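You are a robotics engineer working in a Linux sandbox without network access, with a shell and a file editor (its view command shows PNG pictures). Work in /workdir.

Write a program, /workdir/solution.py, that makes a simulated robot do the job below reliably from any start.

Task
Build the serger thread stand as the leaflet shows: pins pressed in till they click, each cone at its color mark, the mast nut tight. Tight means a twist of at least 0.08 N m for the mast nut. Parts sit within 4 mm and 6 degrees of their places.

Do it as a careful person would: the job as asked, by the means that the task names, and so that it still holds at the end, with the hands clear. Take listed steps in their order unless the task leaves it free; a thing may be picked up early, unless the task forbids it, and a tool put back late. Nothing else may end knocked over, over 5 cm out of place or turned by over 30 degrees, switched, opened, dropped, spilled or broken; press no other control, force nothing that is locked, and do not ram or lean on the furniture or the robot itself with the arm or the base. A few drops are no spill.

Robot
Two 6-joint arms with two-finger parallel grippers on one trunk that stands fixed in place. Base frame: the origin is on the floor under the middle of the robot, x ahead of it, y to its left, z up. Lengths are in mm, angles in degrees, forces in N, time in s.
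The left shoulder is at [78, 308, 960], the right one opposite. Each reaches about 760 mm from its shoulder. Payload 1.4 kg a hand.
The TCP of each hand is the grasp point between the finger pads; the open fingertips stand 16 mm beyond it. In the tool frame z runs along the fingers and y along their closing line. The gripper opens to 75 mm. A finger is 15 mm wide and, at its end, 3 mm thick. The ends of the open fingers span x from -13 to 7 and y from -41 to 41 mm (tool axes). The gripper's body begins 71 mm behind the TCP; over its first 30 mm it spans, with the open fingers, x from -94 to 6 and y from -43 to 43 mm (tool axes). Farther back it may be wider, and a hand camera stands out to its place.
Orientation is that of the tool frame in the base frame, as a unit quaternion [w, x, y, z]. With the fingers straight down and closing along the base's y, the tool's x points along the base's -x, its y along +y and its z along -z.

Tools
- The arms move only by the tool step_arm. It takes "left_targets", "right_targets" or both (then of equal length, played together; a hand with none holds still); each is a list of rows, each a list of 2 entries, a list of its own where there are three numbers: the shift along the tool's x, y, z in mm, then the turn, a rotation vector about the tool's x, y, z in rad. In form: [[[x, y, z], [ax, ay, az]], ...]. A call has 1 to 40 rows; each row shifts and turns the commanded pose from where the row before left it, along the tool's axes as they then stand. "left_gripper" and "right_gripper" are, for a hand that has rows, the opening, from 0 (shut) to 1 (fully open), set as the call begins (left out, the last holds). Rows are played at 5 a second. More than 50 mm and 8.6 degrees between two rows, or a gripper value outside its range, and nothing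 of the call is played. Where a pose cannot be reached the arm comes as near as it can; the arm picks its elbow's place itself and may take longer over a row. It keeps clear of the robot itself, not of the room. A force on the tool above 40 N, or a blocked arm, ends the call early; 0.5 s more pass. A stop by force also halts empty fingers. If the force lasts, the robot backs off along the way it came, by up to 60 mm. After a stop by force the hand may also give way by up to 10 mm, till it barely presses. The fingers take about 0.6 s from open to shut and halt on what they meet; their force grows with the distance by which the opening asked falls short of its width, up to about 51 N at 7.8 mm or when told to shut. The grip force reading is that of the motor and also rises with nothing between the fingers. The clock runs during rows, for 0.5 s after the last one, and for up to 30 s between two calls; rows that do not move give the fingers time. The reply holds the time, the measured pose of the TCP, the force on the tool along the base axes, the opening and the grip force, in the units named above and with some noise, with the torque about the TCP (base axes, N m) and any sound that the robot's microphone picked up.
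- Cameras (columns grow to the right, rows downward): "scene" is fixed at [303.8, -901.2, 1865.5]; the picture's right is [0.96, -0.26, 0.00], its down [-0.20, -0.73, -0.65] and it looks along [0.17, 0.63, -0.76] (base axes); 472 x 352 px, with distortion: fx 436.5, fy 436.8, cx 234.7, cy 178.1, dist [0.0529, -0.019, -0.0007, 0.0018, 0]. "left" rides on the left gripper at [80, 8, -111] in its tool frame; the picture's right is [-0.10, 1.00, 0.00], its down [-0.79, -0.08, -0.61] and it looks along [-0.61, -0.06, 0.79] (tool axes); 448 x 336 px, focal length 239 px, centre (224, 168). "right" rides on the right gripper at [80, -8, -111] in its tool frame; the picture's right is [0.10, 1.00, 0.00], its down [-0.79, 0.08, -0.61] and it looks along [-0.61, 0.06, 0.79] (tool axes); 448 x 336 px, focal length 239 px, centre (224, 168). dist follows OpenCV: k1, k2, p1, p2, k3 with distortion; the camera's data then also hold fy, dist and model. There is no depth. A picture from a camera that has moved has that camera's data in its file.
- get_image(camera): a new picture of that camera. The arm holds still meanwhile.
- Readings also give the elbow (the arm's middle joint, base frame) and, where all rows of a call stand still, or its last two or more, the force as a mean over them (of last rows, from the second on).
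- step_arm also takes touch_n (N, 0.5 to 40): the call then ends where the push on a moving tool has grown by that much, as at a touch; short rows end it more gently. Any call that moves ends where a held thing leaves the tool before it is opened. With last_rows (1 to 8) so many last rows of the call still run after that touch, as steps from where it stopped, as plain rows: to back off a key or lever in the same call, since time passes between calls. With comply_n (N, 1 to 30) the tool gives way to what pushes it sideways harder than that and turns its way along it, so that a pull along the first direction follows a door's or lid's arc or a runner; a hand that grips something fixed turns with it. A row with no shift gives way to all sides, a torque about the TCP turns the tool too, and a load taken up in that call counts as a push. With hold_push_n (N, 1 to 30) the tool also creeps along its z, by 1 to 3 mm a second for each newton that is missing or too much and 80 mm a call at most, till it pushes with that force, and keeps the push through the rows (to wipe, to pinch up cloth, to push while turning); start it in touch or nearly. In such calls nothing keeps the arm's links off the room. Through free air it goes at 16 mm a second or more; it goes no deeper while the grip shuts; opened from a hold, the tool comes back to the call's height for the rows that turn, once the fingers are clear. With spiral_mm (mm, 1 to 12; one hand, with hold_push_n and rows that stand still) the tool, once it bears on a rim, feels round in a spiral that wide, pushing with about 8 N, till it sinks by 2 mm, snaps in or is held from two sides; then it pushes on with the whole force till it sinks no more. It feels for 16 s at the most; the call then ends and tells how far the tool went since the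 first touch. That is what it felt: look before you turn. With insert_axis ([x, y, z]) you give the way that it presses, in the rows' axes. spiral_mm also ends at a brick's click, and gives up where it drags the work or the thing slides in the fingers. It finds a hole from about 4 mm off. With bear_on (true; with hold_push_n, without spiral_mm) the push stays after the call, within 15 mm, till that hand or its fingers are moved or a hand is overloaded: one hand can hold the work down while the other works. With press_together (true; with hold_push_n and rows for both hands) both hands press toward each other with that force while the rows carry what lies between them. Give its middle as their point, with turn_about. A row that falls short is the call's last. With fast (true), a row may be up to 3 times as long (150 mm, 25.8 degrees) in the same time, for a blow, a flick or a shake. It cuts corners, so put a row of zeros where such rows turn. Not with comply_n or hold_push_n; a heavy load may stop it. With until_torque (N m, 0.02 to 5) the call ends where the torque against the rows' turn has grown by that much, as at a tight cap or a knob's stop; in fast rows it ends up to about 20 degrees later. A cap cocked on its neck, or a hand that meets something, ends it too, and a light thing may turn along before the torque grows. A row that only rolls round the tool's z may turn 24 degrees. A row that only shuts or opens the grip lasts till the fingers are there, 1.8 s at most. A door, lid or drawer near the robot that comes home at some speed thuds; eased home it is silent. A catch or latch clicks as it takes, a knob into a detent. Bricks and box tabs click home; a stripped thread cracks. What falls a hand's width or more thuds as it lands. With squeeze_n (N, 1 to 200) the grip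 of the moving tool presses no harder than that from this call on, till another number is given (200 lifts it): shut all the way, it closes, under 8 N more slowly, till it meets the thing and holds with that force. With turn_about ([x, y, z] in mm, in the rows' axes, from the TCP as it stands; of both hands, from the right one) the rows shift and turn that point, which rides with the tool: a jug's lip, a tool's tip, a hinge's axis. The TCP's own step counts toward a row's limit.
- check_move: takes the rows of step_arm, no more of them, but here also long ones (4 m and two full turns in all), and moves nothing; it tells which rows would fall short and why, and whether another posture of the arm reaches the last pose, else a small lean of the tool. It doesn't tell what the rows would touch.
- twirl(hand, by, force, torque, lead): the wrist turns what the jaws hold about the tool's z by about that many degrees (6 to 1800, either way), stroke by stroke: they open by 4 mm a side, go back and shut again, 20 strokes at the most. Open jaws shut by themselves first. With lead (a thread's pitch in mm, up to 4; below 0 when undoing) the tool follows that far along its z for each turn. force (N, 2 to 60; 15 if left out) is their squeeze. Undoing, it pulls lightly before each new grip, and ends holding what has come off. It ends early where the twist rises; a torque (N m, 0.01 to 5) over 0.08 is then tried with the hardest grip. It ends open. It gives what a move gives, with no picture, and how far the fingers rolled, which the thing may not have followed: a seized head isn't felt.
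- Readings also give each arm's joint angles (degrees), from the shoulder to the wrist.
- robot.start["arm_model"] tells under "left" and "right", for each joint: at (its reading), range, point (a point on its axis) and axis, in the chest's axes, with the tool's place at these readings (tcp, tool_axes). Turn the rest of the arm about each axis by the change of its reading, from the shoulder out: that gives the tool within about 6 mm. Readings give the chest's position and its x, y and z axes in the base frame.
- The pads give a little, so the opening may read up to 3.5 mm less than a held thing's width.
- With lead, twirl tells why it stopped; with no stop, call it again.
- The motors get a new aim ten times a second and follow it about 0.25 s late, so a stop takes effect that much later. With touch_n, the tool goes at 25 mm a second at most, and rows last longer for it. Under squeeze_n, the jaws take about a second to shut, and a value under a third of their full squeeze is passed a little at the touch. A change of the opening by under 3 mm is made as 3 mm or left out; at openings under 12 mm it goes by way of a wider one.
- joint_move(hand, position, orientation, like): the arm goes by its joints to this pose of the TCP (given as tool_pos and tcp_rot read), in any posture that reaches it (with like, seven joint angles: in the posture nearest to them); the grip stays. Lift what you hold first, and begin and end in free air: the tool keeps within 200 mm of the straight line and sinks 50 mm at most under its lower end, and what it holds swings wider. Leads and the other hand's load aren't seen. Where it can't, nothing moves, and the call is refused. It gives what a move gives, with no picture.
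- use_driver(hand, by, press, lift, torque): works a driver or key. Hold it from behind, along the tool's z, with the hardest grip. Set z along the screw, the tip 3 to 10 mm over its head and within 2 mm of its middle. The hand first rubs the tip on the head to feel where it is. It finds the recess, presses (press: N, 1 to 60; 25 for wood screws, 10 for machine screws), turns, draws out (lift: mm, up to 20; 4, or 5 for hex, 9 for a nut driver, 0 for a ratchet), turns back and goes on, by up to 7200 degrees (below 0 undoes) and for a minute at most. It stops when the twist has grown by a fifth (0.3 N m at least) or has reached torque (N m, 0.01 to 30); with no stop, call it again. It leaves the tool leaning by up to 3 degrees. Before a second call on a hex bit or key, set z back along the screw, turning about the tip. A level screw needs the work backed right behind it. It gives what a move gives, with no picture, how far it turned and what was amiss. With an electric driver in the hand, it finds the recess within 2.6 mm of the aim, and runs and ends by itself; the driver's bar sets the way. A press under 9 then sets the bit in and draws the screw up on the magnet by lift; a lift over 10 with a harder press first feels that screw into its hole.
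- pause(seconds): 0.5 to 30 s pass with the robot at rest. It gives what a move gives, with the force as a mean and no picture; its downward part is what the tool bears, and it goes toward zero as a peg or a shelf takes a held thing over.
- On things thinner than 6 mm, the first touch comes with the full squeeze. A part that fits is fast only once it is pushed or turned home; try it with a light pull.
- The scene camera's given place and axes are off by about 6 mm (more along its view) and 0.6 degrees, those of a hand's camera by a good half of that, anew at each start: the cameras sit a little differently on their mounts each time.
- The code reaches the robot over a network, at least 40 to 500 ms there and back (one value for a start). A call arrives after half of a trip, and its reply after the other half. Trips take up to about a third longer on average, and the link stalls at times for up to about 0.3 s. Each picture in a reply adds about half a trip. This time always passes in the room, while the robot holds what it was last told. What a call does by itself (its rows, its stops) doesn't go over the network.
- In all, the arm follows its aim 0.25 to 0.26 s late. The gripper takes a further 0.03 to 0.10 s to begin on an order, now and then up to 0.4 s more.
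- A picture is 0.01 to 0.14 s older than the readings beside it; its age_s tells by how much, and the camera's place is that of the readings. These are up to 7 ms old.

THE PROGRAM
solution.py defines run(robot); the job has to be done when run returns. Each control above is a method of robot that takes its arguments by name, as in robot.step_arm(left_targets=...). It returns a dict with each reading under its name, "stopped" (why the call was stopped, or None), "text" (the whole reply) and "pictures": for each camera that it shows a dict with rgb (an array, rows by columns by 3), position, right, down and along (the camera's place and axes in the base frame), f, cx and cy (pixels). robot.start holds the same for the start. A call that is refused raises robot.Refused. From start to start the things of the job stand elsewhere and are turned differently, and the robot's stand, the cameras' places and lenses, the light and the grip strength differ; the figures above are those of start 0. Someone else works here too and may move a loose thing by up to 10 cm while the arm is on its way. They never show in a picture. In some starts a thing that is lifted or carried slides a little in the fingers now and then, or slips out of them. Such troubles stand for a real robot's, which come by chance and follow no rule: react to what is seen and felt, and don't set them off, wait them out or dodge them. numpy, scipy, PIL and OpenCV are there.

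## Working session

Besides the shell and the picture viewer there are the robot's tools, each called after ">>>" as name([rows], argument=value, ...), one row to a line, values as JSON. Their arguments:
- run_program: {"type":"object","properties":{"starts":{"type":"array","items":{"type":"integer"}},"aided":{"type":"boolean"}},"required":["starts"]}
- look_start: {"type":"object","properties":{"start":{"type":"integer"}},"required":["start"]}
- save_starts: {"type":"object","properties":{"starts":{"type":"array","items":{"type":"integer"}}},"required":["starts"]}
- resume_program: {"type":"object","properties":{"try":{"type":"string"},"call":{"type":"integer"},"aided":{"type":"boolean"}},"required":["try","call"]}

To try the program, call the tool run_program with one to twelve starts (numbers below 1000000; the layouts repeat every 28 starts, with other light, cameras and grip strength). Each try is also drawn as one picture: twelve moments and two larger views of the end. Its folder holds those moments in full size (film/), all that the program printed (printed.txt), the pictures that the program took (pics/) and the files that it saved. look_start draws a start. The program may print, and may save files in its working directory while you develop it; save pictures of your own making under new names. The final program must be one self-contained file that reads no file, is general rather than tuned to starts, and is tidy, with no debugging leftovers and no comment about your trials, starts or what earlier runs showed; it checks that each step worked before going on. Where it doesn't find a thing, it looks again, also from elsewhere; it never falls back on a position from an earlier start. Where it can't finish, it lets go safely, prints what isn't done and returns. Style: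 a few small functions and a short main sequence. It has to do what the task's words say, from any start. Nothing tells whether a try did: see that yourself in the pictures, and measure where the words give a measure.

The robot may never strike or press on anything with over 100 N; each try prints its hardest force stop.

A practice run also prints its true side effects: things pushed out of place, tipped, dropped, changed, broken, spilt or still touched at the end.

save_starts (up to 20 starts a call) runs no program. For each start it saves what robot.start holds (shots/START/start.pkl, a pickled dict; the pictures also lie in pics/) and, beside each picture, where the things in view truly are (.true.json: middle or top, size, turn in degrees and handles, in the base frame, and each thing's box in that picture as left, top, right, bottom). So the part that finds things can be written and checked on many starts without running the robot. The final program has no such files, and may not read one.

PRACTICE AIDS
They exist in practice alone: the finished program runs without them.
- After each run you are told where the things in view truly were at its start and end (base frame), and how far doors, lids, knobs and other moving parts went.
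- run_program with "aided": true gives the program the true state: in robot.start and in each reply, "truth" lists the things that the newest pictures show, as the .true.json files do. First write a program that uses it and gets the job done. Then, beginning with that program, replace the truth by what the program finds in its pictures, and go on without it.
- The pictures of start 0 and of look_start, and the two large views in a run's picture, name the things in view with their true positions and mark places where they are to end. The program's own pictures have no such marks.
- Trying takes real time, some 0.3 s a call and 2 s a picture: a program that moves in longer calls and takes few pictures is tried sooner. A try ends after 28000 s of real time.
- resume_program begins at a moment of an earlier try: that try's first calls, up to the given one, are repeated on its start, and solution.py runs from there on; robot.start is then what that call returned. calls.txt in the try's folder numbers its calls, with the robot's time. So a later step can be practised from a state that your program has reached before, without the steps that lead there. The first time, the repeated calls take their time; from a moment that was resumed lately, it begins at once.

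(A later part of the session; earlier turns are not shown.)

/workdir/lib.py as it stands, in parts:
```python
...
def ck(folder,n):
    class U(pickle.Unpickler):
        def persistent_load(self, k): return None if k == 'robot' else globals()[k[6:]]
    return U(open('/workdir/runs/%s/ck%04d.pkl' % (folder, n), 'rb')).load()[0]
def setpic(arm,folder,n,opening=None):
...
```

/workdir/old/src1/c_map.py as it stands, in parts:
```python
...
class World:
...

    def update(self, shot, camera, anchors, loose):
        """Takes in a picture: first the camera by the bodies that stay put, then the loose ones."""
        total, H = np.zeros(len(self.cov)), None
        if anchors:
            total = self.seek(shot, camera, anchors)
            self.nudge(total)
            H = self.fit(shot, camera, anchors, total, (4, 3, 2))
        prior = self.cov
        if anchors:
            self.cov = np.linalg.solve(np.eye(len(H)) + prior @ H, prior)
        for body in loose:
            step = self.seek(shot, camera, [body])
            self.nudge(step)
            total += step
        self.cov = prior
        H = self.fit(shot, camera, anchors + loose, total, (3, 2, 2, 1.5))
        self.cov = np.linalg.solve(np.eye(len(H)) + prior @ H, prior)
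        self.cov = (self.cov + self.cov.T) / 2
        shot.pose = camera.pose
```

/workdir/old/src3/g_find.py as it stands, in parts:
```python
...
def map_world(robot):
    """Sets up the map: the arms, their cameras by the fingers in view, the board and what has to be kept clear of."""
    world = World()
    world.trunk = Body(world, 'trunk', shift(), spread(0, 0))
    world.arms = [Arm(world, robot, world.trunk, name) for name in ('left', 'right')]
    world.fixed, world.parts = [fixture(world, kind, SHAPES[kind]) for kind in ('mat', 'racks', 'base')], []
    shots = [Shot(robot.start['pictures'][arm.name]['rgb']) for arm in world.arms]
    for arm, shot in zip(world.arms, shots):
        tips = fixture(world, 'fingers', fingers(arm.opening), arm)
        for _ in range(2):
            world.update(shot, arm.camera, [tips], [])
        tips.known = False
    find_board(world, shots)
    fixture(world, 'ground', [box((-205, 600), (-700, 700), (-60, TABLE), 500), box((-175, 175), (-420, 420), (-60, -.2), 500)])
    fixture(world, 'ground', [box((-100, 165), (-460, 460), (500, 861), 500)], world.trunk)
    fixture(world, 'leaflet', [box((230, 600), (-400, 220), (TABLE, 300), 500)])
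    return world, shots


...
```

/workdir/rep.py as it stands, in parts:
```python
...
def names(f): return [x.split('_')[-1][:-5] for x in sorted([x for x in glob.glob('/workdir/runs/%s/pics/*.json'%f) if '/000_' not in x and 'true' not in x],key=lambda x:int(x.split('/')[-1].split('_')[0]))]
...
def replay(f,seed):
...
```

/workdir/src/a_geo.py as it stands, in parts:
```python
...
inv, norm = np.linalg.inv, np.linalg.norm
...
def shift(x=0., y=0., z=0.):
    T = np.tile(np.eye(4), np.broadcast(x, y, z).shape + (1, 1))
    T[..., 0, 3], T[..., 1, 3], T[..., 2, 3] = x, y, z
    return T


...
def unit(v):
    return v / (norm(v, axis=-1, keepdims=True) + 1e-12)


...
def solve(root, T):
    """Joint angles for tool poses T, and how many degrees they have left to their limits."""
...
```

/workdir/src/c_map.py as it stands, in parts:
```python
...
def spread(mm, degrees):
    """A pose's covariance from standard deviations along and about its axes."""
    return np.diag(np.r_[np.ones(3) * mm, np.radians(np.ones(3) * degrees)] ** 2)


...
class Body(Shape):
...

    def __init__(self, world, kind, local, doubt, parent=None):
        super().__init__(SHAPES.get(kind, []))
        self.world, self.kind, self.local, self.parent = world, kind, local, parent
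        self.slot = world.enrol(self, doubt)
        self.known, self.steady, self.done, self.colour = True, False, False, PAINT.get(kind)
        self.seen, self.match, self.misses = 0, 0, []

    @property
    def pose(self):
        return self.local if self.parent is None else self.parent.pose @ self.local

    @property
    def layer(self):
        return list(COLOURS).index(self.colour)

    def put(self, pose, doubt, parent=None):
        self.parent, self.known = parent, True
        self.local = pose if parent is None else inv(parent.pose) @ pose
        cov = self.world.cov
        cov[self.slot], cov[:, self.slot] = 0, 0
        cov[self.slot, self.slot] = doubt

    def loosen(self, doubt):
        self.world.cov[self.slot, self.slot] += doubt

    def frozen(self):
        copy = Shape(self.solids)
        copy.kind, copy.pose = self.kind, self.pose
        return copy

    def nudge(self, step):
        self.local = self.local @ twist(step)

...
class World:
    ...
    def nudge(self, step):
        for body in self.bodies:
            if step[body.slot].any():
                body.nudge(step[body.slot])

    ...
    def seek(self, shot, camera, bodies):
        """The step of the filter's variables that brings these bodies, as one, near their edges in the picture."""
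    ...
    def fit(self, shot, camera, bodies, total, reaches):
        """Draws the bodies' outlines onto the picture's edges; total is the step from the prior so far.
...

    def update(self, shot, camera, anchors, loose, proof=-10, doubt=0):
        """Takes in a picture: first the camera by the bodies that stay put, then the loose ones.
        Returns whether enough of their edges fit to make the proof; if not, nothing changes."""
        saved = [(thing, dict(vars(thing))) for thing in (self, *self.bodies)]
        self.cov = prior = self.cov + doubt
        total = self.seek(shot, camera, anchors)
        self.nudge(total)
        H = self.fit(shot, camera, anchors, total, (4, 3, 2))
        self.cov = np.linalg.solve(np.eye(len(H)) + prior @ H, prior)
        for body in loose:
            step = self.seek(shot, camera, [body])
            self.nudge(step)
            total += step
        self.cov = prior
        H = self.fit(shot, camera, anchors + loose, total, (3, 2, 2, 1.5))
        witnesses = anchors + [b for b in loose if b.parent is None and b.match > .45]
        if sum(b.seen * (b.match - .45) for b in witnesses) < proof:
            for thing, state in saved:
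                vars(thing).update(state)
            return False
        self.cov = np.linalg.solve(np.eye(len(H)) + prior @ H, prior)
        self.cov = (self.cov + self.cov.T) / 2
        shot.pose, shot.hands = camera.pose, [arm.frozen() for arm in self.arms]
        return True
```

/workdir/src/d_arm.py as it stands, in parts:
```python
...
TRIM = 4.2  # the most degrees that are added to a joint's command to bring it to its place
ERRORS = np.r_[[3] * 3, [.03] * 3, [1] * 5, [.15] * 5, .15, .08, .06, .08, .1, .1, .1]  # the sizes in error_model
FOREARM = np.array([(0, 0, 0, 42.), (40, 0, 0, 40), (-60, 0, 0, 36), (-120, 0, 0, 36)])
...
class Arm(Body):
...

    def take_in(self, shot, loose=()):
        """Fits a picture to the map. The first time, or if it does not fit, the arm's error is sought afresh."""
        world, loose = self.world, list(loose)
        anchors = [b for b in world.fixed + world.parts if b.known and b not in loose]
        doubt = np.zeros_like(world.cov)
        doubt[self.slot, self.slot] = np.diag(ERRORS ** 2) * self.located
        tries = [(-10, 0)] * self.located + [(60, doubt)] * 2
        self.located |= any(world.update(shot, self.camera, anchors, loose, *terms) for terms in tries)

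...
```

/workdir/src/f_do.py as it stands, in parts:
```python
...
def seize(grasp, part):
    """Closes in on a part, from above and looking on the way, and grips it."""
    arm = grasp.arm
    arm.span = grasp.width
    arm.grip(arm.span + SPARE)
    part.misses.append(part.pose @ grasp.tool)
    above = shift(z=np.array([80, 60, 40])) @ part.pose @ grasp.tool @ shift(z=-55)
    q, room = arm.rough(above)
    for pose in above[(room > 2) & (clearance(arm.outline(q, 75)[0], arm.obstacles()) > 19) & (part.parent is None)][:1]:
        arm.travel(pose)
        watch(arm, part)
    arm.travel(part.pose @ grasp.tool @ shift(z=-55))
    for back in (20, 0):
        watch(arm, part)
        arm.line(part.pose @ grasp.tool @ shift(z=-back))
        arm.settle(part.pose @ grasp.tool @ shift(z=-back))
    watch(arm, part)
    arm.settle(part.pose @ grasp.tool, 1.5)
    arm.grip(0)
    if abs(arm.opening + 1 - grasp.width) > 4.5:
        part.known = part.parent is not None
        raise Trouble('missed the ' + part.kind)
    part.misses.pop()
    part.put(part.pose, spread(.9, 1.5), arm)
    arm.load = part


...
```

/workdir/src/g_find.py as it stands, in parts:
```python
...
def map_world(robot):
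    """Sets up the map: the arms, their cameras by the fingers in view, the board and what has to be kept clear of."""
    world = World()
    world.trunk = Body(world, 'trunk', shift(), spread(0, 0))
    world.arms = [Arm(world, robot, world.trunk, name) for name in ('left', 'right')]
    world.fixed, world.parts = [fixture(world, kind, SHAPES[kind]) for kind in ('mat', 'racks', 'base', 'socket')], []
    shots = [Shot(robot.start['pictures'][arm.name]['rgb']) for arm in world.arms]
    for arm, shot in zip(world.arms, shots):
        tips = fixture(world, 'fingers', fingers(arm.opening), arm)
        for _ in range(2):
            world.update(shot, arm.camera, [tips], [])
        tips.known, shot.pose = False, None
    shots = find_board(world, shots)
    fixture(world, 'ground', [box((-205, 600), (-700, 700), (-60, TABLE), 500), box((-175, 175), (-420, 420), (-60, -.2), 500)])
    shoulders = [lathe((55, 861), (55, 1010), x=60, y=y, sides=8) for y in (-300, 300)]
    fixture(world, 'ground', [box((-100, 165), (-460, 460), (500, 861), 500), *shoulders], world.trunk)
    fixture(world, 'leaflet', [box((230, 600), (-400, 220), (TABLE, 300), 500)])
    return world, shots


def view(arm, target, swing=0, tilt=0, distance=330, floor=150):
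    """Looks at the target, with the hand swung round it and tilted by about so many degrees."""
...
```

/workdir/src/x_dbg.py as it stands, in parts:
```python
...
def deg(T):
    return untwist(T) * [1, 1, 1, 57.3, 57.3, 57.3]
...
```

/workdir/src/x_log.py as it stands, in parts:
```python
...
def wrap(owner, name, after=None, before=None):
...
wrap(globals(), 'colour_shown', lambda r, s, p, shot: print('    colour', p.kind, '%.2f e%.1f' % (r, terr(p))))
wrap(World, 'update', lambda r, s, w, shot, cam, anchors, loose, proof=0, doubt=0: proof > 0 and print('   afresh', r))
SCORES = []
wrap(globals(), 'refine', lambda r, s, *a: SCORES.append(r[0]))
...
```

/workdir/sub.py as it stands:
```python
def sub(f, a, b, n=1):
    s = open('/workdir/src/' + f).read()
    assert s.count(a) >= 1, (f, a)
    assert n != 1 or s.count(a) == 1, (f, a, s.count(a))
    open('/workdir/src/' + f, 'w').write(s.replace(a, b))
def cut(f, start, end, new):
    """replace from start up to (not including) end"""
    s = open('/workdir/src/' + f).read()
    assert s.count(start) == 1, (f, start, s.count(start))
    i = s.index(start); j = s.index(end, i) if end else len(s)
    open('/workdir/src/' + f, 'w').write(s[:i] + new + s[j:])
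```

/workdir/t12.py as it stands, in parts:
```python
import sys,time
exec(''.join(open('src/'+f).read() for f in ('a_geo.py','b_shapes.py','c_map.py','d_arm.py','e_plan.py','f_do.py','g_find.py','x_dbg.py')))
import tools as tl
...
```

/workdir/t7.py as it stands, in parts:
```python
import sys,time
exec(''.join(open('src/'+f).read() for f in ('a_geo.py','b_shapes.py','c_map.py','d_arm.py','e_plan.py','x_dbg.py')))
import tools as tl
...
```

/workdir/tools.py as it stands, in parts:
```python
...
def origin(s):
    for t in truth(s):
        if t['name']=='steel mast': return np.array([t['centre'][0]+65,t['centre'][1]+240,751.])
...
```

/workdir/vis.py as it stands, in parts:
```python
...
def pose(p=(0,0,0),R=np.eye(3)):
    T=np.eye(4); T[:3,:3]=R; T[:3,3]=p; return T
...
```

```bash
cd /workdir && grep -B4 -A1 -E "seized \w+ width \S+ of \S+ miss \[ ?-?[3-9]\." runs/032*/printed.txt | sed 's/runs.032_start//; s/.printed.txt//' | cut -c1-190
```

```text
113-  look 80 #362 left tool [ 0.33  0.35  0.1  -0.01  0.03 -0.07] mat 0.40 racks 0.86 base 0.89 socket 0.77 | holder m0.88 s141 e1.0 [ 0.27 -0.2   0.11  0.08 -0.06  0.13]
113-  look 81 #365 left tool [ 0.49 -0.37  0.08  0.13  0.07  0.03] mat 0.37 racks 0.87 base 0.89 socket 0.70 | holder m0.88 s190 e0.9 [-0.04 -0.08 -0.04  0.26  0.21  0.15]
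113-  look 82 #370 left tool [ 1.    0.8   0.08 -0.05  0.17 -0.08] mat 0.73 racks 0.87 base 0.91 socket 0.86 | holder m0.85 s195 e0.8 [ 0.05 -0.13 -0.13  0.    0.13  0.02]
113-  look 83 #375 left tool [ 0.42  0.42  0.02  0.02  0.05 -0.14] mat 0.93 racks 0.85 base 0.90 | holder m0.84 s191 e0.8 [ 0.07 -0.29 -0.02  0.05 -0.02  0.11] | low cone m0.31 s93 e0.6
113:   seized holder width 39.1 of 38.5 miss [ 4.07 -1.22 -0.14  0.1   0.11  0.3 ]
113-  look 84 #381 left tool [ 0.68  0.57  0.11 -0.01  0.09 -0.14] mat 0.67 racks 0.86 base 0.83 socket 0.78 | holder m0.75 s167 e0.6 [-0.94 -0.7  -0.08 -0.13  0.33  0.07]
--
118-  look 11 #45 left tool [-0.94 -0.08  0.03  0.03 -0.    0.01] mat 0.97 racks 0.93 base 0.93 socket 0.77 | pin m0.90 s67 e0.4 [ 0.01 -0.02  0.02  0.04  0.05  0.  ]
118-  look 12 #48 left tool [-0.26  0.06  0.13 -0.09  0.1  -0.01] mat 0.96 racks 0.85 base 0.97 socket 0.81 | pin m0.83 s79 e0.3 [-0.2   0.06 -0.08  0.03  0.23  0.02]
118-  look 13 #50 left tool [ 0.23  0.5  -0.23 -0.08  0.07 -0.08] mat 0.80 racks 0.85 base 0.97 socket 0.82 | pin m0.87 s81 e0.1 [-0.08  0.01 -0.1   0.21 -0.08  0.  ]
118-  look 14 #55 left tool [-0.16  0.09  0.06 -0.07  0.02  0.13] mat 0.67 racks 0.93 base 0.96 socket 0.81 | pin m0.91 s81 e0.1 [-0.05 -0.04 -0.01 -0.04  0.06  0.01] | low cone m0.42 s18 e0
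118:   seized pin width 10.8 of 11.4 miss [-3.14 -0.36 -0.77  0.09 -0.48  0.35]
118-  look 15 #58 left tool [ 0.51  0.15  0.57 -0.05  0.09  0.01] mat 0.88 racks 0.95 base 0.96 socket 0.79 | pin m0.78 s70 e1.1 [-0.2   0.4   0.33  0.08  0.83  0.03]
--
118-  look 27 #123 left tool [ 0.17 -0.14  0.16  0.01  0.03 -0.03] mat 0.98 base 0.94 | pin m0.87 s58 e0.3 [ 0.02  0.14  0.04 -0.16  0.05 -0.02]
118-  look 28 #126 left tool [ 0.35 -0.21  0.04  0.04  0.07 -0.02] mat 0.82 racks 0.91 base 0.96 | pin m0.82 s77 e0.3 [-0.07 -0.03 -0.1   0.02 -0.01 -0.  ]
118-  look 29 #129 left tool [ 1.08 -0.24  0.09  0.04  0.19 -0.  ] mat 0.75 racks 0.93 base 0.94 | pin m0.92 s78 e0.3 [ 0.03  0.01 -0.12  0.06  0.03 -0.01]
118-  look 30 #132 left tool [ 0.26 -0.   -0.18  0.02  0.05 -0.03] mat 0.80 racks 0.89 base 0.90 | pin m0.90 s79 e0.3 [ 0.09  0.03 -0.06  0.07 -0.04 -0.01]
118:   seized pin width 10.5 of 11.4 miss [3.13 0.01 0.04 0.11 0.53 0.4 ]
118-  look 31 #135 left tool [ 0.69 -0.53  0.2   0.04  0.12  0.03] mat 0.78 racks 0.99 base 0.94 | pin m0.64 s63 e1.1 [ 1.15  0.23 -0.17  0.   -0.92  0.01]
--
122- fetch cone [215. 269.  16.] score 0.59 left at [-8.  0. 31.] dir [0.74 0.   0.67] w 52 -> right at [ 0.  0. 72.] dir [ 0.21  0.   -0.98] w 46 [ -5. -30. 227.]
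122-  look 99 #462 left tool [-0.84  2.23 -0.23 -0.21 -0.11 -0.12] mat 0.12 | cone m0.75 s272 e0.9 [-0.07 -0.27  0.03  0.14  0.15  0.  ]
122-  look 100 #467 left tool [-0.    0.69  0.03 -0.06  0.   -0.02]  | cone m0.80 s251 e0.9 [-0.04 -0.17 -0.01 -0.32  0.26  0.16]
122-  look 101 #472 left tool [-0.48  0.43 -0.09 -0.03 -0.07 -0.03] mat 0.76 | cone m0.82 s198 e0.9 [-0.31 -0.16  0.11 -0.04  0.11  0.11]
122:   seized cone width 49.8 of 52 miss [-6.73 -1.48 -3.95  0.51 -0.78  0.41]
122-  look 102 #478 left tool [ 0.   -0.08  0.01 -0.05 -0.01 -0.09]  | cone m0.74 s225 e0.5 [-0.32 -2.58 -0.01 -1.54  0.22 -0.03]
--
127-  look 42 #276 left tool [-0.5  -0.01 -0.2  -0.   -0.1   0.01] mat 0.99 racks 1.00 base 0.96 | pin m0.78 s73 e0.2 [ 0.02  0.    0.01  0.07 -0.11  0.  ]
127-  look 43 #279 left tool [ 0.16  1.54  0.   -0.13 -0.01 -0.27] mat 1.00 racks 0.86 base 0.94 | pin m0.83 s81 e0.3 [ 0.11 -0.07  0.1  -0.01 -0.03  0.01]
127-  look 44 #284 left tool [-0.14 -0.46 -0.08  0.09 -0.02 -0.04] mat 0.98 racks 0.83 base 0.93 | pin m0.81 s83 e0.2 [ 0.01 -0.01 -0.06 -0.04 -0.16  0.01]
127-  look 45 #289 left tool [ 0.    0.1  -0.14  0.01  0.    0.03] mat 0.93 racks 0.84 base 0.89 | pin m0.76 s82 e0.2 [ 0.    0.01 -0.1  -0.08  0.01 -0.01]
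127:   seized pin width 10.4 of 11.4 miss [-4.83 -1.52 -1.07 -0.1  -0.64  0.02]
127-  look 46 #295 left tool [ 0.25 -0.56  0.19  0.01  0.05  0.08] mat 0.94 racks 0.94 base 0.96 | pin m0.66 s72 e0.6 [ 1.21  0.15  0.54  1.32 -0.79  0.02]
--
128-  look 168 #842 right tool [-0.1  -0.86 -0.1   0.14 -0.03  0.18] mat 0.65 racks 0.89 base 0.81 socket 0.81 | nut m0.74 s57 e0.2 [ 0.59  0.19 -0.03 -0.05 -0.04  0.  ] | low holder* m0.44 
128-  look 169 #845 right tool [-0.35 -0.7  -0.07  0.11 -0.03 -0.04] mat 0.91 racks 0.87 base 0.70 socket 0.73 | nut m0.73 s63 e0.5 [ 0.11 -0.04 -0.29  0.16 -0.23 -0.08] | low cone* m0.45 s1
128-  look 170 #850 right tool [-0.25  0.41  0.05 -0.06 -0.04 -0.06] mat 0.66 racks 0.85 base 0.66 socket 0.75 | nut m0.72 s66 e0.4 [ 0.01 -0.01  0.11  0.15 -0.07 -0.05]
128-  look 171 #855 right tool [-0.33  0.6   0.1  -0.1  -0.03 -0.11] mat 0.92 racks 0.71 base 0.64 socket 0.68 | nut m0.77 s67 e0.5 [ 0.09  0.05 -0.12  0.08 -0.18 -0.03]
128:   seized nut width 25.8 of 27 miss [-3.47  0.92 -1.1  -0.12  0.   -0.06]
128-  look 172 #861 right tool [ 0.1  -0.68  0.08  0.05 -0.    0.22] mat 0.75 racks 0.82 base 0.72 socket 0.73 | nut m0.93 s54 e0.3 [-0.1   0.68  1.28 -0.24 -0.11 -0.01]
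--
136-  look 29 #139 right tool [-1.56 -0.89 -0.7   0.05 -0.19  0.01] mat 0.83 racks 0.89 | pin m0.68 s35 e0.2 [-0.04  0.   -0.01  0.02 -0.09 -0.  ]
136-  look 30 #142 right tool [ 0.19 -1.2  -0.03  0.09  0.01  0.11] mat 0.93 racks 0.93 base 0.96 | pin m0.82 s75 e0.2 [-0.05 -0.02  0.    0.05  0.18  0.  ]
136-  look 31 #147 right tool [ 0.06 -0.76  0.21 -0.03 -0.01  0.08] mat 0.63 racks 0.91 base 0.92 | pin m0.82 s72 e0.2 [-0.08 -0.09 -0.01 -0.02 -0.07  0.01]
136-  look 32 #152 right tool [ 0.59  0.44  0.   -0.08  0.08  0.07] mat 0.68 racks 0.93 base 0.88 | pin m0.80 s73 e0.2 [ 0.06 -0.    0.01 -0.05 -0.   -0.01]
136:   seized pin width 10.9 of 11.4 miss [ 6.99 -0.1   2.08  0.03  0.52  0.2 ]
136-  look 33 #158 right tool [ 0.57 -0.81  0.41  0.01  0.03  0.05] mat 0.58 racks 0.95 base 1.00 | pin m0.75 s59 e1.6 [ 0.98  1.21  0.37  1.22  0.24 -0.05]
--
136-  look 85 #407 left tool [-0.08 -0.5  -0.23  0.08 -0.01 -0.01] mat 0.88 base 0.98 | cone m0.83 s168 e0.8 [ 0.02  0.26 -0.22  0.04  0.08  0.08]
136-  look 86 #409 left tool [ 0.15  1.08 -0.09 -0.12  0.03 -0.15] mat 0.83 base 0.84 | cone m0.80 s154 e0.8 [-0.    0.08 -0.15  0.1   0.13  0.08] | low cone m0.25 s20 e0.8
136-    colour cone 1.00 e0.8
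136-  look 87 #414 left tool [ 1.4   0.76  0.25 -0.05  0.19 -0.07] mat 0.90 base 0.71 | cone m0.79 s86 e0.9 [0.04 0.09 0.01 0.33 0.09 0.07]
136:   seized cone width 46.9 of 46 miss [ 4.49 -1.13  2.35 -0.07  0.7   0.13]
136-  look 88 #420 left tool [ 0.72  0.89  0.39 -0.1   0.09 -0.1 ] mat 0.86 base 0.89 | cone m0.79 s106 e1.5 [-0.23 -0.24 -0.45  0.04  0.15  0.14] | low cone m0.42 s230 e1.2
```

```bash
cd /workdir && ls runs/032_start136 | grep -v "^o\|^ck"; sed -n 148,158p runs/032_start136/calls.txt | cut -c1-420
```

```text
calls.txt
film
film.png
pics
printed.txt
solution.py
148 253.9 s step_arm
149 254.7 s step_arm
150 255.6 s step_arm
151 256.4 s step_arm
152 256.5 s get_image
153 257.8 s step_arm
154 258.6 s step_arm
155 259.5 s step_arm
156 260.9 s step_arm
157 262.8 s step_arm
158 262.9 s get_image
```

```bash
cd /workdir && python - <<'E'
from sub import *
# best of several fits
cut('c_map.py',"    def update(self, shot, camera, anchors, loose, proof=-10, doubt=0):",None,'''    def update(self, shot, camera, anchors, loose):
        """Takes in a picture: first the camera by the bodies that stay put, then the loose ones.
        Returns how much of their edges fits, and how much is in view."""
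        prior, total = self.cov, self.seek(shot, camera, anchors)
        self.nudge(total)
        H = self.fit(shot, camera, anchors, total, (4, 3, 2))
        self.cov = np.linalg.solve(np.eye(len(H)) + prior @ H, prior)
        for body in loose:
            step = self.seek(shot, camera, [body])
            self.nudge(step)
            total += step
        self.cov = prior
        H = self.fit(shot, camera, anchors + loose, total, (3, 2, 2, 1.5))
        self.cov = np.linalg.solve(np.eye(len(H)) + prior @ H, prior)
        self.cov = (self.cov + self.cov.T) / 2
        witnesses = anchors + [b for b in loose if b.parent is None and b.match > .45]
        return sum(b.seen * b.match for b in witnesses), sum(b.seen for b in witnesses)

    def state(self):
        return self.cov.copy(), [dict(vars(body)) for body in self.bodies]

    def restore(self, state):
        self.cov = state[0].copy()
        for body, values in zip(self.bodies, state[1]):
            vars(body).update(values)
''')
cut('d_arm.py',"    def take_in(self, shot, loose=()):","    @property\n    def other",'''    def forget(self):
        """Forgets what has been learnt of the arm's errors, all but where the tool is now."""
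        self.error = ERRORS * (np.linalg.pinv(self.features * ERRORS) @ self.features @ self.error)
        self.put(self.pose, np.diag(ERRORS ** 2), self.parent)

    def take_in(self, shot, loose=()):
        """Fits a picture to the map, and keeps the best of several tries if it fits badly. The later tries seek the
        arm's error afresh, and have to fit far better. If none fits, the map stays as it was."""
        world, loose = self.world, list(loose)
        anchors = [b for b in world.fixed + world.parts if b.known and b not in loose]
        best, before = -10, world.state()
        kept = before
        for afresh in [False] * 2 * self.located + [True] * 4:
            world.restore(before)
            if afresh:
                self.forget()
            fitting, seen = world.update(shot, self.camera, anchors, loose)
            proof = fitting - .45 * seen - 70 * afresh
            if proof > best:
                best, kept = proof, world.state()
                if fitting > .6 * seen - 20:
                    break
        world.restore(kept)
        if kept is not before:
            self.located, shot.pose, shot.hands = True, self.camera.pose, [arm.frozen() for arm in world.arms]

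''')
sub('g_find.py',"        tips.known, shot.pose = False, None\n","        tips.known = False\n")
sub('x_log.py',"wrap(World, 'update', lambda r, s, w, shot, cam, anchors, loose, proof=0, doubt=0: proof > 0 and print('   afresh', r))\n",
"FITS_ = []\nwrap(World, 'update', lambda r, s, *a: FITS_.append('%d/%d' % r))\nwrap(Arm, 'take_in', lambda r, s, *a: len(FITS_) > 1 and print('   tries', *FITS_), lambda *a: FITS_.clear())\n")
sub('f_do.py',"""    part.put(part.pose, spread(.9, 1.5), arm)
""","""    by_wall = part.kind == 'cone' and grasp.width < 20
    part.put(part.pose, spread(2.5, 4.5) if by_wall else spread(.9, 1.5), arm)
""")
E
export OMP_NUM_THREADS=1 OPENBLAS_NUM_THREADS=1
cat > t35.py <<'E'
from rep import *
for s in range(int(sys.argv[1]),30,2):
    o,n,w=replay('032_start132',s); print(s,n,' '.join('%.2f/%.0f/%d'%r[3:] for r in o))
E
(python t35.py 0 > r0.txt 2>&1 &  python t35.py 1 > r1.txt 2>&1; wait); cat r0.txt r1.txt
```

```text
0 2 0.84/6/3 0.95/6/1 0.80/5/1 0.43/4/1 0.81/14/3 0.76/4/1 0.67/3/1 0.51/2/1 0.85/1/1 0.69/3/1 0.59/1/1
2 2 0.84/6/3 0.95/6/1 0.81/5/1 0.44/4/1 0.42/1/6 0.76/4/1 0.67/3/1 0.55/2/1 0.84/1/1 0.69/3/1 0.59/1/1
4 2 0.84/6/2 0.95/3/1 0.81/4/1 0.48/5/1 0.45/2/1 0.76/3/1 0.69/3/1 0.85/2/1 0.86/1/1 0.69/3/1 0.57/1/1
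6 2 0.84/6/1 0.95/3/1 0.81/4/1 0.47/5/1 0.45/2/1 0.76/3/1 0.68/3/1 0.87/2/1 0.86/1/1 0.69/3/1 0.57/1/1
8 2 0.84/6/3 0.95/6/1 0.80/5/1 0.44/4/1 0.43/1/6 0.76/4/1 0.67/3/1 0.55/2/1 0.84/1/1 0.69/3/1 0.59/1/1
10 2 0.84/6/1 0.95/3/1 0.81/4/1 0.47/5/1 0.45/2/1 0.76/3/1 0.69/3/1 0.83/2/1 0.86/1/1 0.69/3/1 0.57/1/1
12 2 0.84/6/1 0.94/3/1 0.81/4/1 0.47/5/1 0.46/2/1 0.76/3/1 0.67/3/1 0.83/2/1 0.86/1/1 0.69/3/1 0.57/1/1
14 2 0.84/6/3 0.95/6/1 0.80/5/1 0.47/4/1 0.81/15/3 0.76/4/1 0.66/3/1 0.47/2/1 0.85/1/1 0.69/3/1 0.59/1/1
16 2 0.84/6/1 0.95/3/1 0.81/4/1 0.47/5/1 0.47/2/1 0.76/3/1 0.69/3/1 0.85/2/1 0.86/1/1 0.69/3/1 0.57/1/1
18 2 0.84/6/1 0.95/3/1 0.81/4/1 0.47/5/1 0.46/2/1 0.76/3/1 0.69/3/1 0.85/2/1 0.86/1/1 0.69/3/1 0.57/1/1
20 2 0.84/6/3 0.95/6/1 0.81/5/1 0.42/4/1 0.81/14/3 0.76/4/1 0.67/3/1 0.53/2/1 0.85/1/1 0.69/3/1 0.59/1/1
22 2 0.84/6/2 0.95/3/1 0.81/4/1 0.47/5/1 0.46/2/1 0.76/3/1 0.69/3/1 0.85/2/1 0.86/1/1 0.69/3/1 0.57/1/1
24 2 0.84/6/1 0.95/3/1 0.81/4/1 0.48/5/1 0.46/2/1 0.76/3/1 0.68/3/1 0.85/2/1 0.87/1/1 0.69/3/1 0.57/1/1
26 2 0.84/6/1 0.95/3/1 0.81/4/1 0.47/5/1 0.46/2/1 0.76/3/1 0.68/3/1 0.85/2/1 0.86/1/1 0.69/3/1 0.69/5/3
28 2 0.84/6/1 0.94/3/1 0.81/4/1 0.47/5/1 0.46/2/1 0.76/3/1 0.68/3/1 0.83/2/1 0.86/1/1 0.69/3/1 0.57/1/1
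1 2 0.84/6/1 0.94/3/1 0.81/4/1 0.47/5/1 0.45/2/1 0.76/3/1 0.68/3/1 0.85/2/1 0.86/1/1 0.69/3/1 0.57/1/1
3 2 0.84/6/3 0.95/6/1 0.80/5/1 0.43/4/1 0.81/14/3 0.76/4/1 0.66/3/1 0.47/2/1 0.85/1/1 0.69/3/1 0.59/1/1
5 2 0.84/6/1 0.95/3/1 0.81/4/1 0.48/5/1 0.47/2/1 0.76/3/1 0.68/3/1 0.81/2/1 0.86/1/1 0.69/3/1 0.57/1/1
7 2 0.84/6/3 0.95/6/1 0.80/5/1 0.45/4/1 0.81/15/3 0.76/4/1 0.66/3/1 0.49/2/1 0.84/1/1 0.69/3/1 0.59/1/1
9 2 0.84/6/3 0.95/6/1 0.81/5/1 0.42/4/1 0.81/14/3 0.76/4/1 0.66/3/1 0.53/2/1 0.85/1/1 0.69/3/1 0.59/1/1
11 2 0.84/6/2 0.95/3/1 0.81/4/1 0.49/5/1 0.47/2/1 0.76/3/1 0.69/3/1 0.85/2/1 0.86/1/1 0.69/3/1 0.57/1/1
13 2 0.84/6/3 0.95/6/1 0.81/5/1 0.47/4/1 0.81/15/3 0.76/4/1 0.66/3/1 0.47/2/1 0.85/1/1 0.68/3/1 0.59/1/1
15 2 0.84/6/3 0.95/6/1 0.80/5/1 0.48/4/1 0.81/15/3 0.76/4/1 0.66/3/1 0.47/2/1 0.85/1/1 0.69/3/1 0.59/1/1
17 2 0.84/6/1 0.95/3/1 0.81/4/1 0.48/5/1 0.45/2/1 0.76/3/1 0.69/3/1 0.81/2/1 0.86/1/1 0.69/3/1 0.57/1/1
19 2 0.84/6/1 0.95/3/1 0.81/4/1 0.48/5/1 0.45/2/1 0.76/3/1 0.69/3/1 0.87/2/1 0.86/1/1 0.69/3/1 0.57/1/1
21 2 0.84/6/1 0.95/3/1 0.81/4/1 0.47/5/1 0.46/2/1 0.76/3/1 0.69/3/1 0.85/2/1 0.86/1/1 0.69/3/1 0.57/1/1
23 2 0.84/6/3 0.95/6/1 0.81/5/1 0.45/4/1 0.42/1/6 0.76/4/1 0.66/3/1 0.55/2/1 0.84/1/1 0.69/3/1 0.59/1/1
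25 2 0.84/6/3 0.95/6/1 0.81/5/1 0.39/4/1 0.81/14/3 0.76/4/1 0.67/3/1 0.53/2/1 0.84/1/1 0.69/3/1 0.59/1/1
27 2 0.84/6/1 0.95/3/1 0.81/4/1 0.48/5/1 0.45/2/1 0.76/3/1 0.68/3/1 0.85/2/1 0.86/1/1 0.69/3/1 0.57/1/1
29 2 0.84/6/1 0.94/3/1 0.81/4/1 0.48/5/1 0.45/2/1 0.76/3/1 0.68/3/1 0.87/2/1 0.86/1/1 0.69/3/1 0.69/5/3
```

```bash
cd /workdir && export OMP_NUM_THREADS=1 OPENBLAS_NUM_THREADS=1
cat > t36.py <<'E'
from rep import *
np.set_printoptions(precision=1,suppress=True,linewidth=220)
A=[]
for d in sorted(glob.glob('runs/029_*')+glob.glob('runs/032_*')):
    f=os.path.basename(d); ns=sorted(int(x[-8:-4]) for x in glob.glob(d+'/ck*.pkl')); w=ck(f,ns[-1])
    print(f[-3:],'trunk',deg(w.trunk.pose@shift(*w.o)))
    for a in w.arms:
        along, right = unit(np.array([-80, -8. * a.side, 104])), unit(np.array([-8. * a.side, 80, 0]))
        mount = shift(80, 8 * a.side, -111); mount[:3, :3] = np.c_[right, np.cross(along, right), along]
        if '032' in f: print('  ',(a.error/ERRORS)[:17],deg(inv(mount)@a.camera.local))
        A.append(a.error/ERRORS)
print(np.mean(A,0)); print(np.std(A,0))
o,n,w=replay('032_start132',6)
print(deg(inv(w.trunk.pose)))
for a in w.arms: print((a.error/ERRORS)[:17])
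E
python t36.py
```

```text
107 trunk [12.1 12.1  3.3  0.1 -0.8  1.4]
108 trunk [ 6.8 -5.3  5.7 -0.  -0.9 -0.7]
t84 trunk [ 8.2 -0.9  6.2 -0.2 -1.  -0.2]
t90 trunk [  5.7 -15.3   7.7  -0.1  -1.2  -1.9]
t91 trunk [13.2  3.   4.5 -0.1 -1.2  0.2]
t92 trunk [ 8.5  0.7  3.2 -0.1 -0.8  0.1]
t95 trunk [-0.8 -4.3  3.7  0.  -0.9 -0.8]
t99 trunk [-1.4 15.6  3.8  0.  -0.5  1.8]
113 trunk [  7.7 -12.8   8.7  -0.1  -1.2  -1.5]
   [ 0.2  0.1 -0.1  0.  -0.   0.6  1.4  1.  -0.2  2.5  0.3  0.   0.2  0.6  2.7  0.7 -0.4] [-0.7  2.   0.1  0.   0.1  0.3]
   [-0.1 -0.3 -0.1  0.  -0.  -0.7  0.7  0.5  0.  -1.1  2.2  0.   0.4  0.3  1.9  2.  -0.5] [-1.2 -3.3  0.4  0.1 -0.2  0. ]
116 trunk [ 5.2 -9.7  1.5 -0.1 -0.7 -1.5]
   [ 0.2 -0.5  0.1 -0.  -0.  -0.9  0.7  0.3 -0.4  2.9  2.   0.   0.3  0.3  2.6  2.1 -0.6] [-1.2 -0.2 -5.5 -0.1 -0.  -0.1]
   [-0.3 -0.1  0.1  0.2 -0.1 -0.1  1.2  0.   0.  -1.   0.8  0.   0.3 -0.   1.8  0.9 -0.4] [ 0.6  1.1 -0.5  0.  -0.   0. ]
118 trunk [  6.  -15.    8.4  -0.   -1.2  -1.9]
   [ 0.   0.6 -0.2 -0.1 -0.1  1.3  1.9  1.1 -0.3  2.1 -0.5  0.   0.2  0.6  1.8  1.5 -0.6] [ 0.4 -0.2 -6.5  0.2  0.  -0. ]
   [-0.1  0.1 -0.1  0.   0.   0.2  1.5  0.5 -0.1 -2.2  0.8  0.   0.4  0.2  1.4  0.7 -0.4] [ 0.9 -1.8 -2.3  0.2 -0.   0.1]
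122 trunk [ 0.5  0.6  5.5  0.  -1.1 -0.3]
   [-0.2 -0.3  0.1 -0.  -0.1 -0.8  1.   0.5 -0.2 -0.7 -2.1  0.   0.3  0.6  1.4  1.2 -0.4] [-1.8  2.5  0.8 -0.  -0.1 -0. ]
   [ 0.   0.6 -0.3  0.1 -0.1  1.4  0.7  0.5 -0.  -1.1 -2.1  0.   0.3 -0.   2.1  1.7 -0.6] [ 1.2 -0.2 -1.7  0.   0.1  0.3]
127 trunk [-1.1 16.   4.2  0.  -0.6  1.9]
   [ 0.   0.1 -0.2  0.   0.1 -0.  -1.7 -0.1 -0.1 -2.4 -0.7  0.   0.3  0.4  2.3  0.8 -0.4] [ 2.5 -2.9 -2.9  0.1  0.  -0.2]
   [ 0.  -0.8  0.2 -0.1  0.  -2.5 -2.3  1.1 -1.2  2.7  0.9  0.   0.   1.   1.6  1.6 -1.1] [-0.3 -3.6  1.8  0.  -0.  -0. ]
128 trunk [12.6  0.5  6.6 -0.  -1.1  0. ]
   [-0.3  0.4  0.2 -0.  -0.   1.5 -0.4  0.2  0.2  2.2  0.5  0.   0.4 -0.   1.7  2.1 -0.7] [-1.2 -2.2  4.   0.1  0.1  0.2]
   [-0.1 -0.6  0.4  0.1  0.1 -1.3  0.4  0.4  0.   2.3 -0.5  0.   0.3  0.1  2.1  1.4 -0.4] [-3.4  4.1 -2.   0.1  0.1  0.1]
132 trunk [ 8.6 -9.2  5.1  0.1 -0.8 -1.3]
   [-0.1 -4.1  4.5  0.8 -0.5  1.   2.1  1.2 -5.7  9.9  2.6  0.   0.5  3.4  3.5  3.  -0.6] [ 2.   2.3  0.6  0.1  0.2 -0.2]
   [ 0.  -0.1  0.   0.1  0.1 -0.3  1.4 -0.1  0.2 -0.5 -0.6  0.   0.4  0.3  2.3  2.5 -0.5] [-0.4  1.5 -8.1 -0.   0.  -0. ]
136 trunk [ 7.2 -4.5  5.2 -0.  -0.9 -0.6]
   [ 0.  -0.1  0.2 -0.1  0.1  0.2  0.3  0.1  0.3  1.3  0.6  0.   0.3  0.2  1.9  0.4 -0.5] [-0.3  3.3  6.1  0.2  0.  -0.1]
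   [ 0.4  0.  -0.4  0.1  0.2 -0.6  0.8  0.   0.5 -0.2 -0.5  0.   0.3 -0.1  1.1  3.4 -0.5] [-1.6 -0.1 -0.3  0.3 -0.1  0. ]
[-0.  -0.2  0.1  0.  -0.  -0.3  0.2  0.4 -0.3  1.   0.3  0.   0.3  0.5  1.8  1.6 -0.6  0.2  0.1  0.1  0.2  0.1  0. ]
[0.2 0.9 0.8 0.2 0.1 1.1 1.2 0.4 1.  2.5 1.1 0.  0.1 0.6 0.6 0.8 0.2 0.4 0.4 0.4 0.4 0.3 0.3]
[501.3  -2.2 749.7   0.1   0.1   2.7]
[-0.7 -2.8 -2.8 -0.3 -0.1  0.5  2.1 -1.7  1.4  4.7  1.6  0.   1.   3.1  1.6 -0.1 -1.4]
[-0.1  0.1  0.   0.1 -0.2 -0.5  2.6 -0.1  0.3 -0.5 -0.5  0.   0.3 -0.1 -0.   0.1 -0.6]
```

```bash
cd /workdir && export OMP_NUM_THREADS=1 OPENBLAS_NUM_THREADS=1
python - <<'E'
from sub import *
sub('d_arm.py',"ERRORS = np.r_[[3] * 3, [.03] * 3, [1] * 5, [.15] * 5, .15, .15, .08, .06, .08, .1, .1, .1]".replace('.15, .15, .08','.15, .08'),"ERRORS = np.r_[[2.5] * 3, .015, .015, .04, 1.3, .8, .8, 2.6, 1.8, [.12] * 3, .35, .35, .15, .08, .06, .08, .1, .1, .1]")
E
sed -i 's/range(int(sys.argv\[1\]),30,2)/range(int(sys.argv[1]),6,2)/; s/for r in o))/for r in o)); print(deg(inv(w.trunk.pose)),w.arms[0].error[:17].round(2))/' t35.py
(python t35.py 0 > r0.txt 2>&1 &  python t35.py 1 > r1.txt 2>&1; wait); cat r0.txt r1.txt
```

```text
0 2 0.84/5/1 0.95/2/1 0.81/4/1 0.47/5/1 0.47/0/6 0.76/3/1 0.68/3/1 0.96/1/1 0.89/1/1 0.74/2/1 0.59/1/1
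[500.06   0.38 752.24   0.15   0.26   2.88] [ 0.64 -7.46 -3.59 -0.01 -0.    0.01  2.24 -1.13  0.23  6.87  1.53  0.    0.13  0.22  1.12 -0.06 -0.16]
2 2 0.84/5/1 0.94/2/1 0.81/4/1 0.48/5/1 0.48/0/6 0.76/3/1 0.68/3/1 0.96/1/1 0.89/1/1 0.74/2/1 0.59/1/1
[500.04   0.46 752.24   0.15   0.25   2.89] [ 0.65 -7.46 -3.58 -0.01 -0.    0.01  2.25 -1.15  0.24  6.86  1.52  0.    0.13  0.22  1.12 -0.06 -0.16]
4 2 0.84/5/1 0.94/2/1 0.81/4/1 0.48/5/1 0.48/0/6 0.76/3/1 0.69/3/1 0.96/1/1 0.89/1/1 0.74/2/1 0.60/1/1
[500.04   0.35 752.27   0.15   0.26   2.88] [ 0.64 -7.46 -3.61 -0.01 -0.    0.01  2.23 -1.14  0.23  6.87  1.53  0.    0.13  0.22  1.12 -0.06 -0.16]
1 2 0.84/5/1 0.94/2/1 0.81/4/1 0.48/5/1 0.48/0/6 0.76/3/1 0.69/3/1 0.96/1/1 0.89/1/1 0.74/2/1 0.60/1/1
[500.04   0.36 752.27   0.15   0.25   2.88] [ 0.66 -7.45 -3.59 -0.01 -0.    0.01  2.24 -1.14  0.23  6.87  1.53  0.    0.13  0.22  1.12 -0.06 -0.16]
3 2 0.84/5/1 0.94/2/1 0.81/4/1 0.47/5/1 0.47/0/6 0.76/3/1 0.69/3/1 0.96/1/1 0.89/1/1 0.74/2/1 0.59/1/1
[500.05   0.46 752.25   0.15   0.25   2.89] [ 0.65 -7.48 -3.58 -0.01 -0.    0.01  2.25 -1.15  0.24  6.87  1.53  0.    0.13  0.22  1.12 -0.06 -0.16]
5 2 0.84/5/1 0.94/2/1 0.81/4/1 0.48/5/1 0.48/0/6 0.76/3/1 0.68/3/1 0.96/1/1 0.89/1/1 0.74/2/1 0.59/1/1
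[500.07   0.43 752.23   0.15   0.25   2.89] [ 0.65 -7.45 -3.58 -0.01 -0.    0.01  2.24 -1.14  0.23  6.87  1.53  0.    0.13  0.22  1.12 -0.06 -0.16]
```

```bash
cd /workdir && export OMP_NUM_THREADS=1 OPENBLAS_NUM_THREADS=1
cat > t37.py <<'E'
from rep import *
f=sys.argv[1]
o,n,w=replay(f,0); arm=w.arms[0]
w.trunk.put(shift(*-tl.origin(int(f[-3:]))),spread(0,0))
st=w.state()
for n in (0,1,2,11,12,13,14,16,17,26,27,28,29):
    if names(f)[n]!='left': continue
    best=None
    for k in range(5):
        w.restore(st); arm.error=arm.error.copy(); shot=setpic(arm,f,n,75 if n<15 else 33); arm.forget(); arm.loosen(np.diag(np.r_[[10]*3,[.03]*3,[0]*17]**2))
        r=w.update(shot,arm.camera,w.fixed,[])
        if best is None or r[0]>best[0][0]: best=(r,w.state())
    w.restore(best[1]); print(n,'%d/%d'%best[0],arm.q.round(),deg(inv(arm.reading)@arm.local),solve(arm.root,arm.local)[0]-arm.q)
E
python t37.py 032_start132
```

```text
0 438/504 [-19.  33. -22.  74.  -0.   0.] [ 8.56  7.17 -0.12 -1.96  7.63  1.34] [ 0.03  6.52 -9.16 10.24  2.09  1.27]
1 434/447 [10. 19. -1. 69.  1. -4.] [ 3.77 -9.26 -0.01 -2.59  6.91  1.79] [-2.58  6.26 -7.36  8.28  2.02 -1.03]
2 327/401 [  6.  35. -26.  70.  -8.  42.] [ 8.55 -6.96  6.58  4.71  6.69  0.15] [-0.51  7.2  -9.81 10.73  1.03  0.65]
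11 309/405 [ 22.  26.  -7.  56. -31.  74.] [ -7.17 -11.13  14.59   5.61   4.09  -2.64] [-3.18  5.23 -7.11  7.68  2.83 -2.44]
12 379/409 [  3.  38. -33.  72.  -2.   4.] [15.87 -0.71  2.21 -1.25  7.79  1.08] [-0.76  5.54 -7.87 10.01  1.9   0.48]
13 322/359 [ 4. -9. 40. 16. -2. -0.] [14.85 -3.96 15.77 -2.13  7.44  1.54] [-2.42  6.72 -4.48  5.22  3.6  -0.32]
14 93/115 [-12.  28. -16.  64.  25. -81.] [ 0.75  9.5   6.84 -7.34 -0.56  4.66] [-0.23  6.96 -9.82 10.92  1.78  0.92]
16 420/548 [-10. -12.  71. -30.   6.  -8.] [24.05  4.36 19.46 -2.61  7.32  2.79] [-0.83  9.08 -4.89  3.5   2.42  1.39]
17 144/447 [ -8.   1.  66. -38.   5.  -7.] [17.23  5.02  7.22 -3.61  9.64  2.39] [-1.05  2.82 -7.21 14.53  3.34  0.65]
26 373/397 [ 9. -2. 23. 32. -8.  6.] [11.61 -8.05 14.66 -1.07  7.51  0.84] [-2.79  5.97 -4.68  5.86  3.38 -0.74]
27 380/429 [11.  2. 38. 13. -7.  8.] [11.26 -9.9  13.35 -0.89  7.47  0.89] [-3.08  5.86 -5.22  6.43  3.54 -0.99]
28 325/371 [10.  9. 38.  5. -7.  8.] [11.24 -6.78 13.34 -1.01  7.53  0.63] [-2.39  5.75 -5.96  7.4   3.26 -0.66]
29 296/322 [10. 14. 38.  2. -7.  7.] [11.12 -7.85 13.03 -1.01  7.6   0.77] [-2.51  5.52 -6.29  8.02  3.28 -0.64]
```

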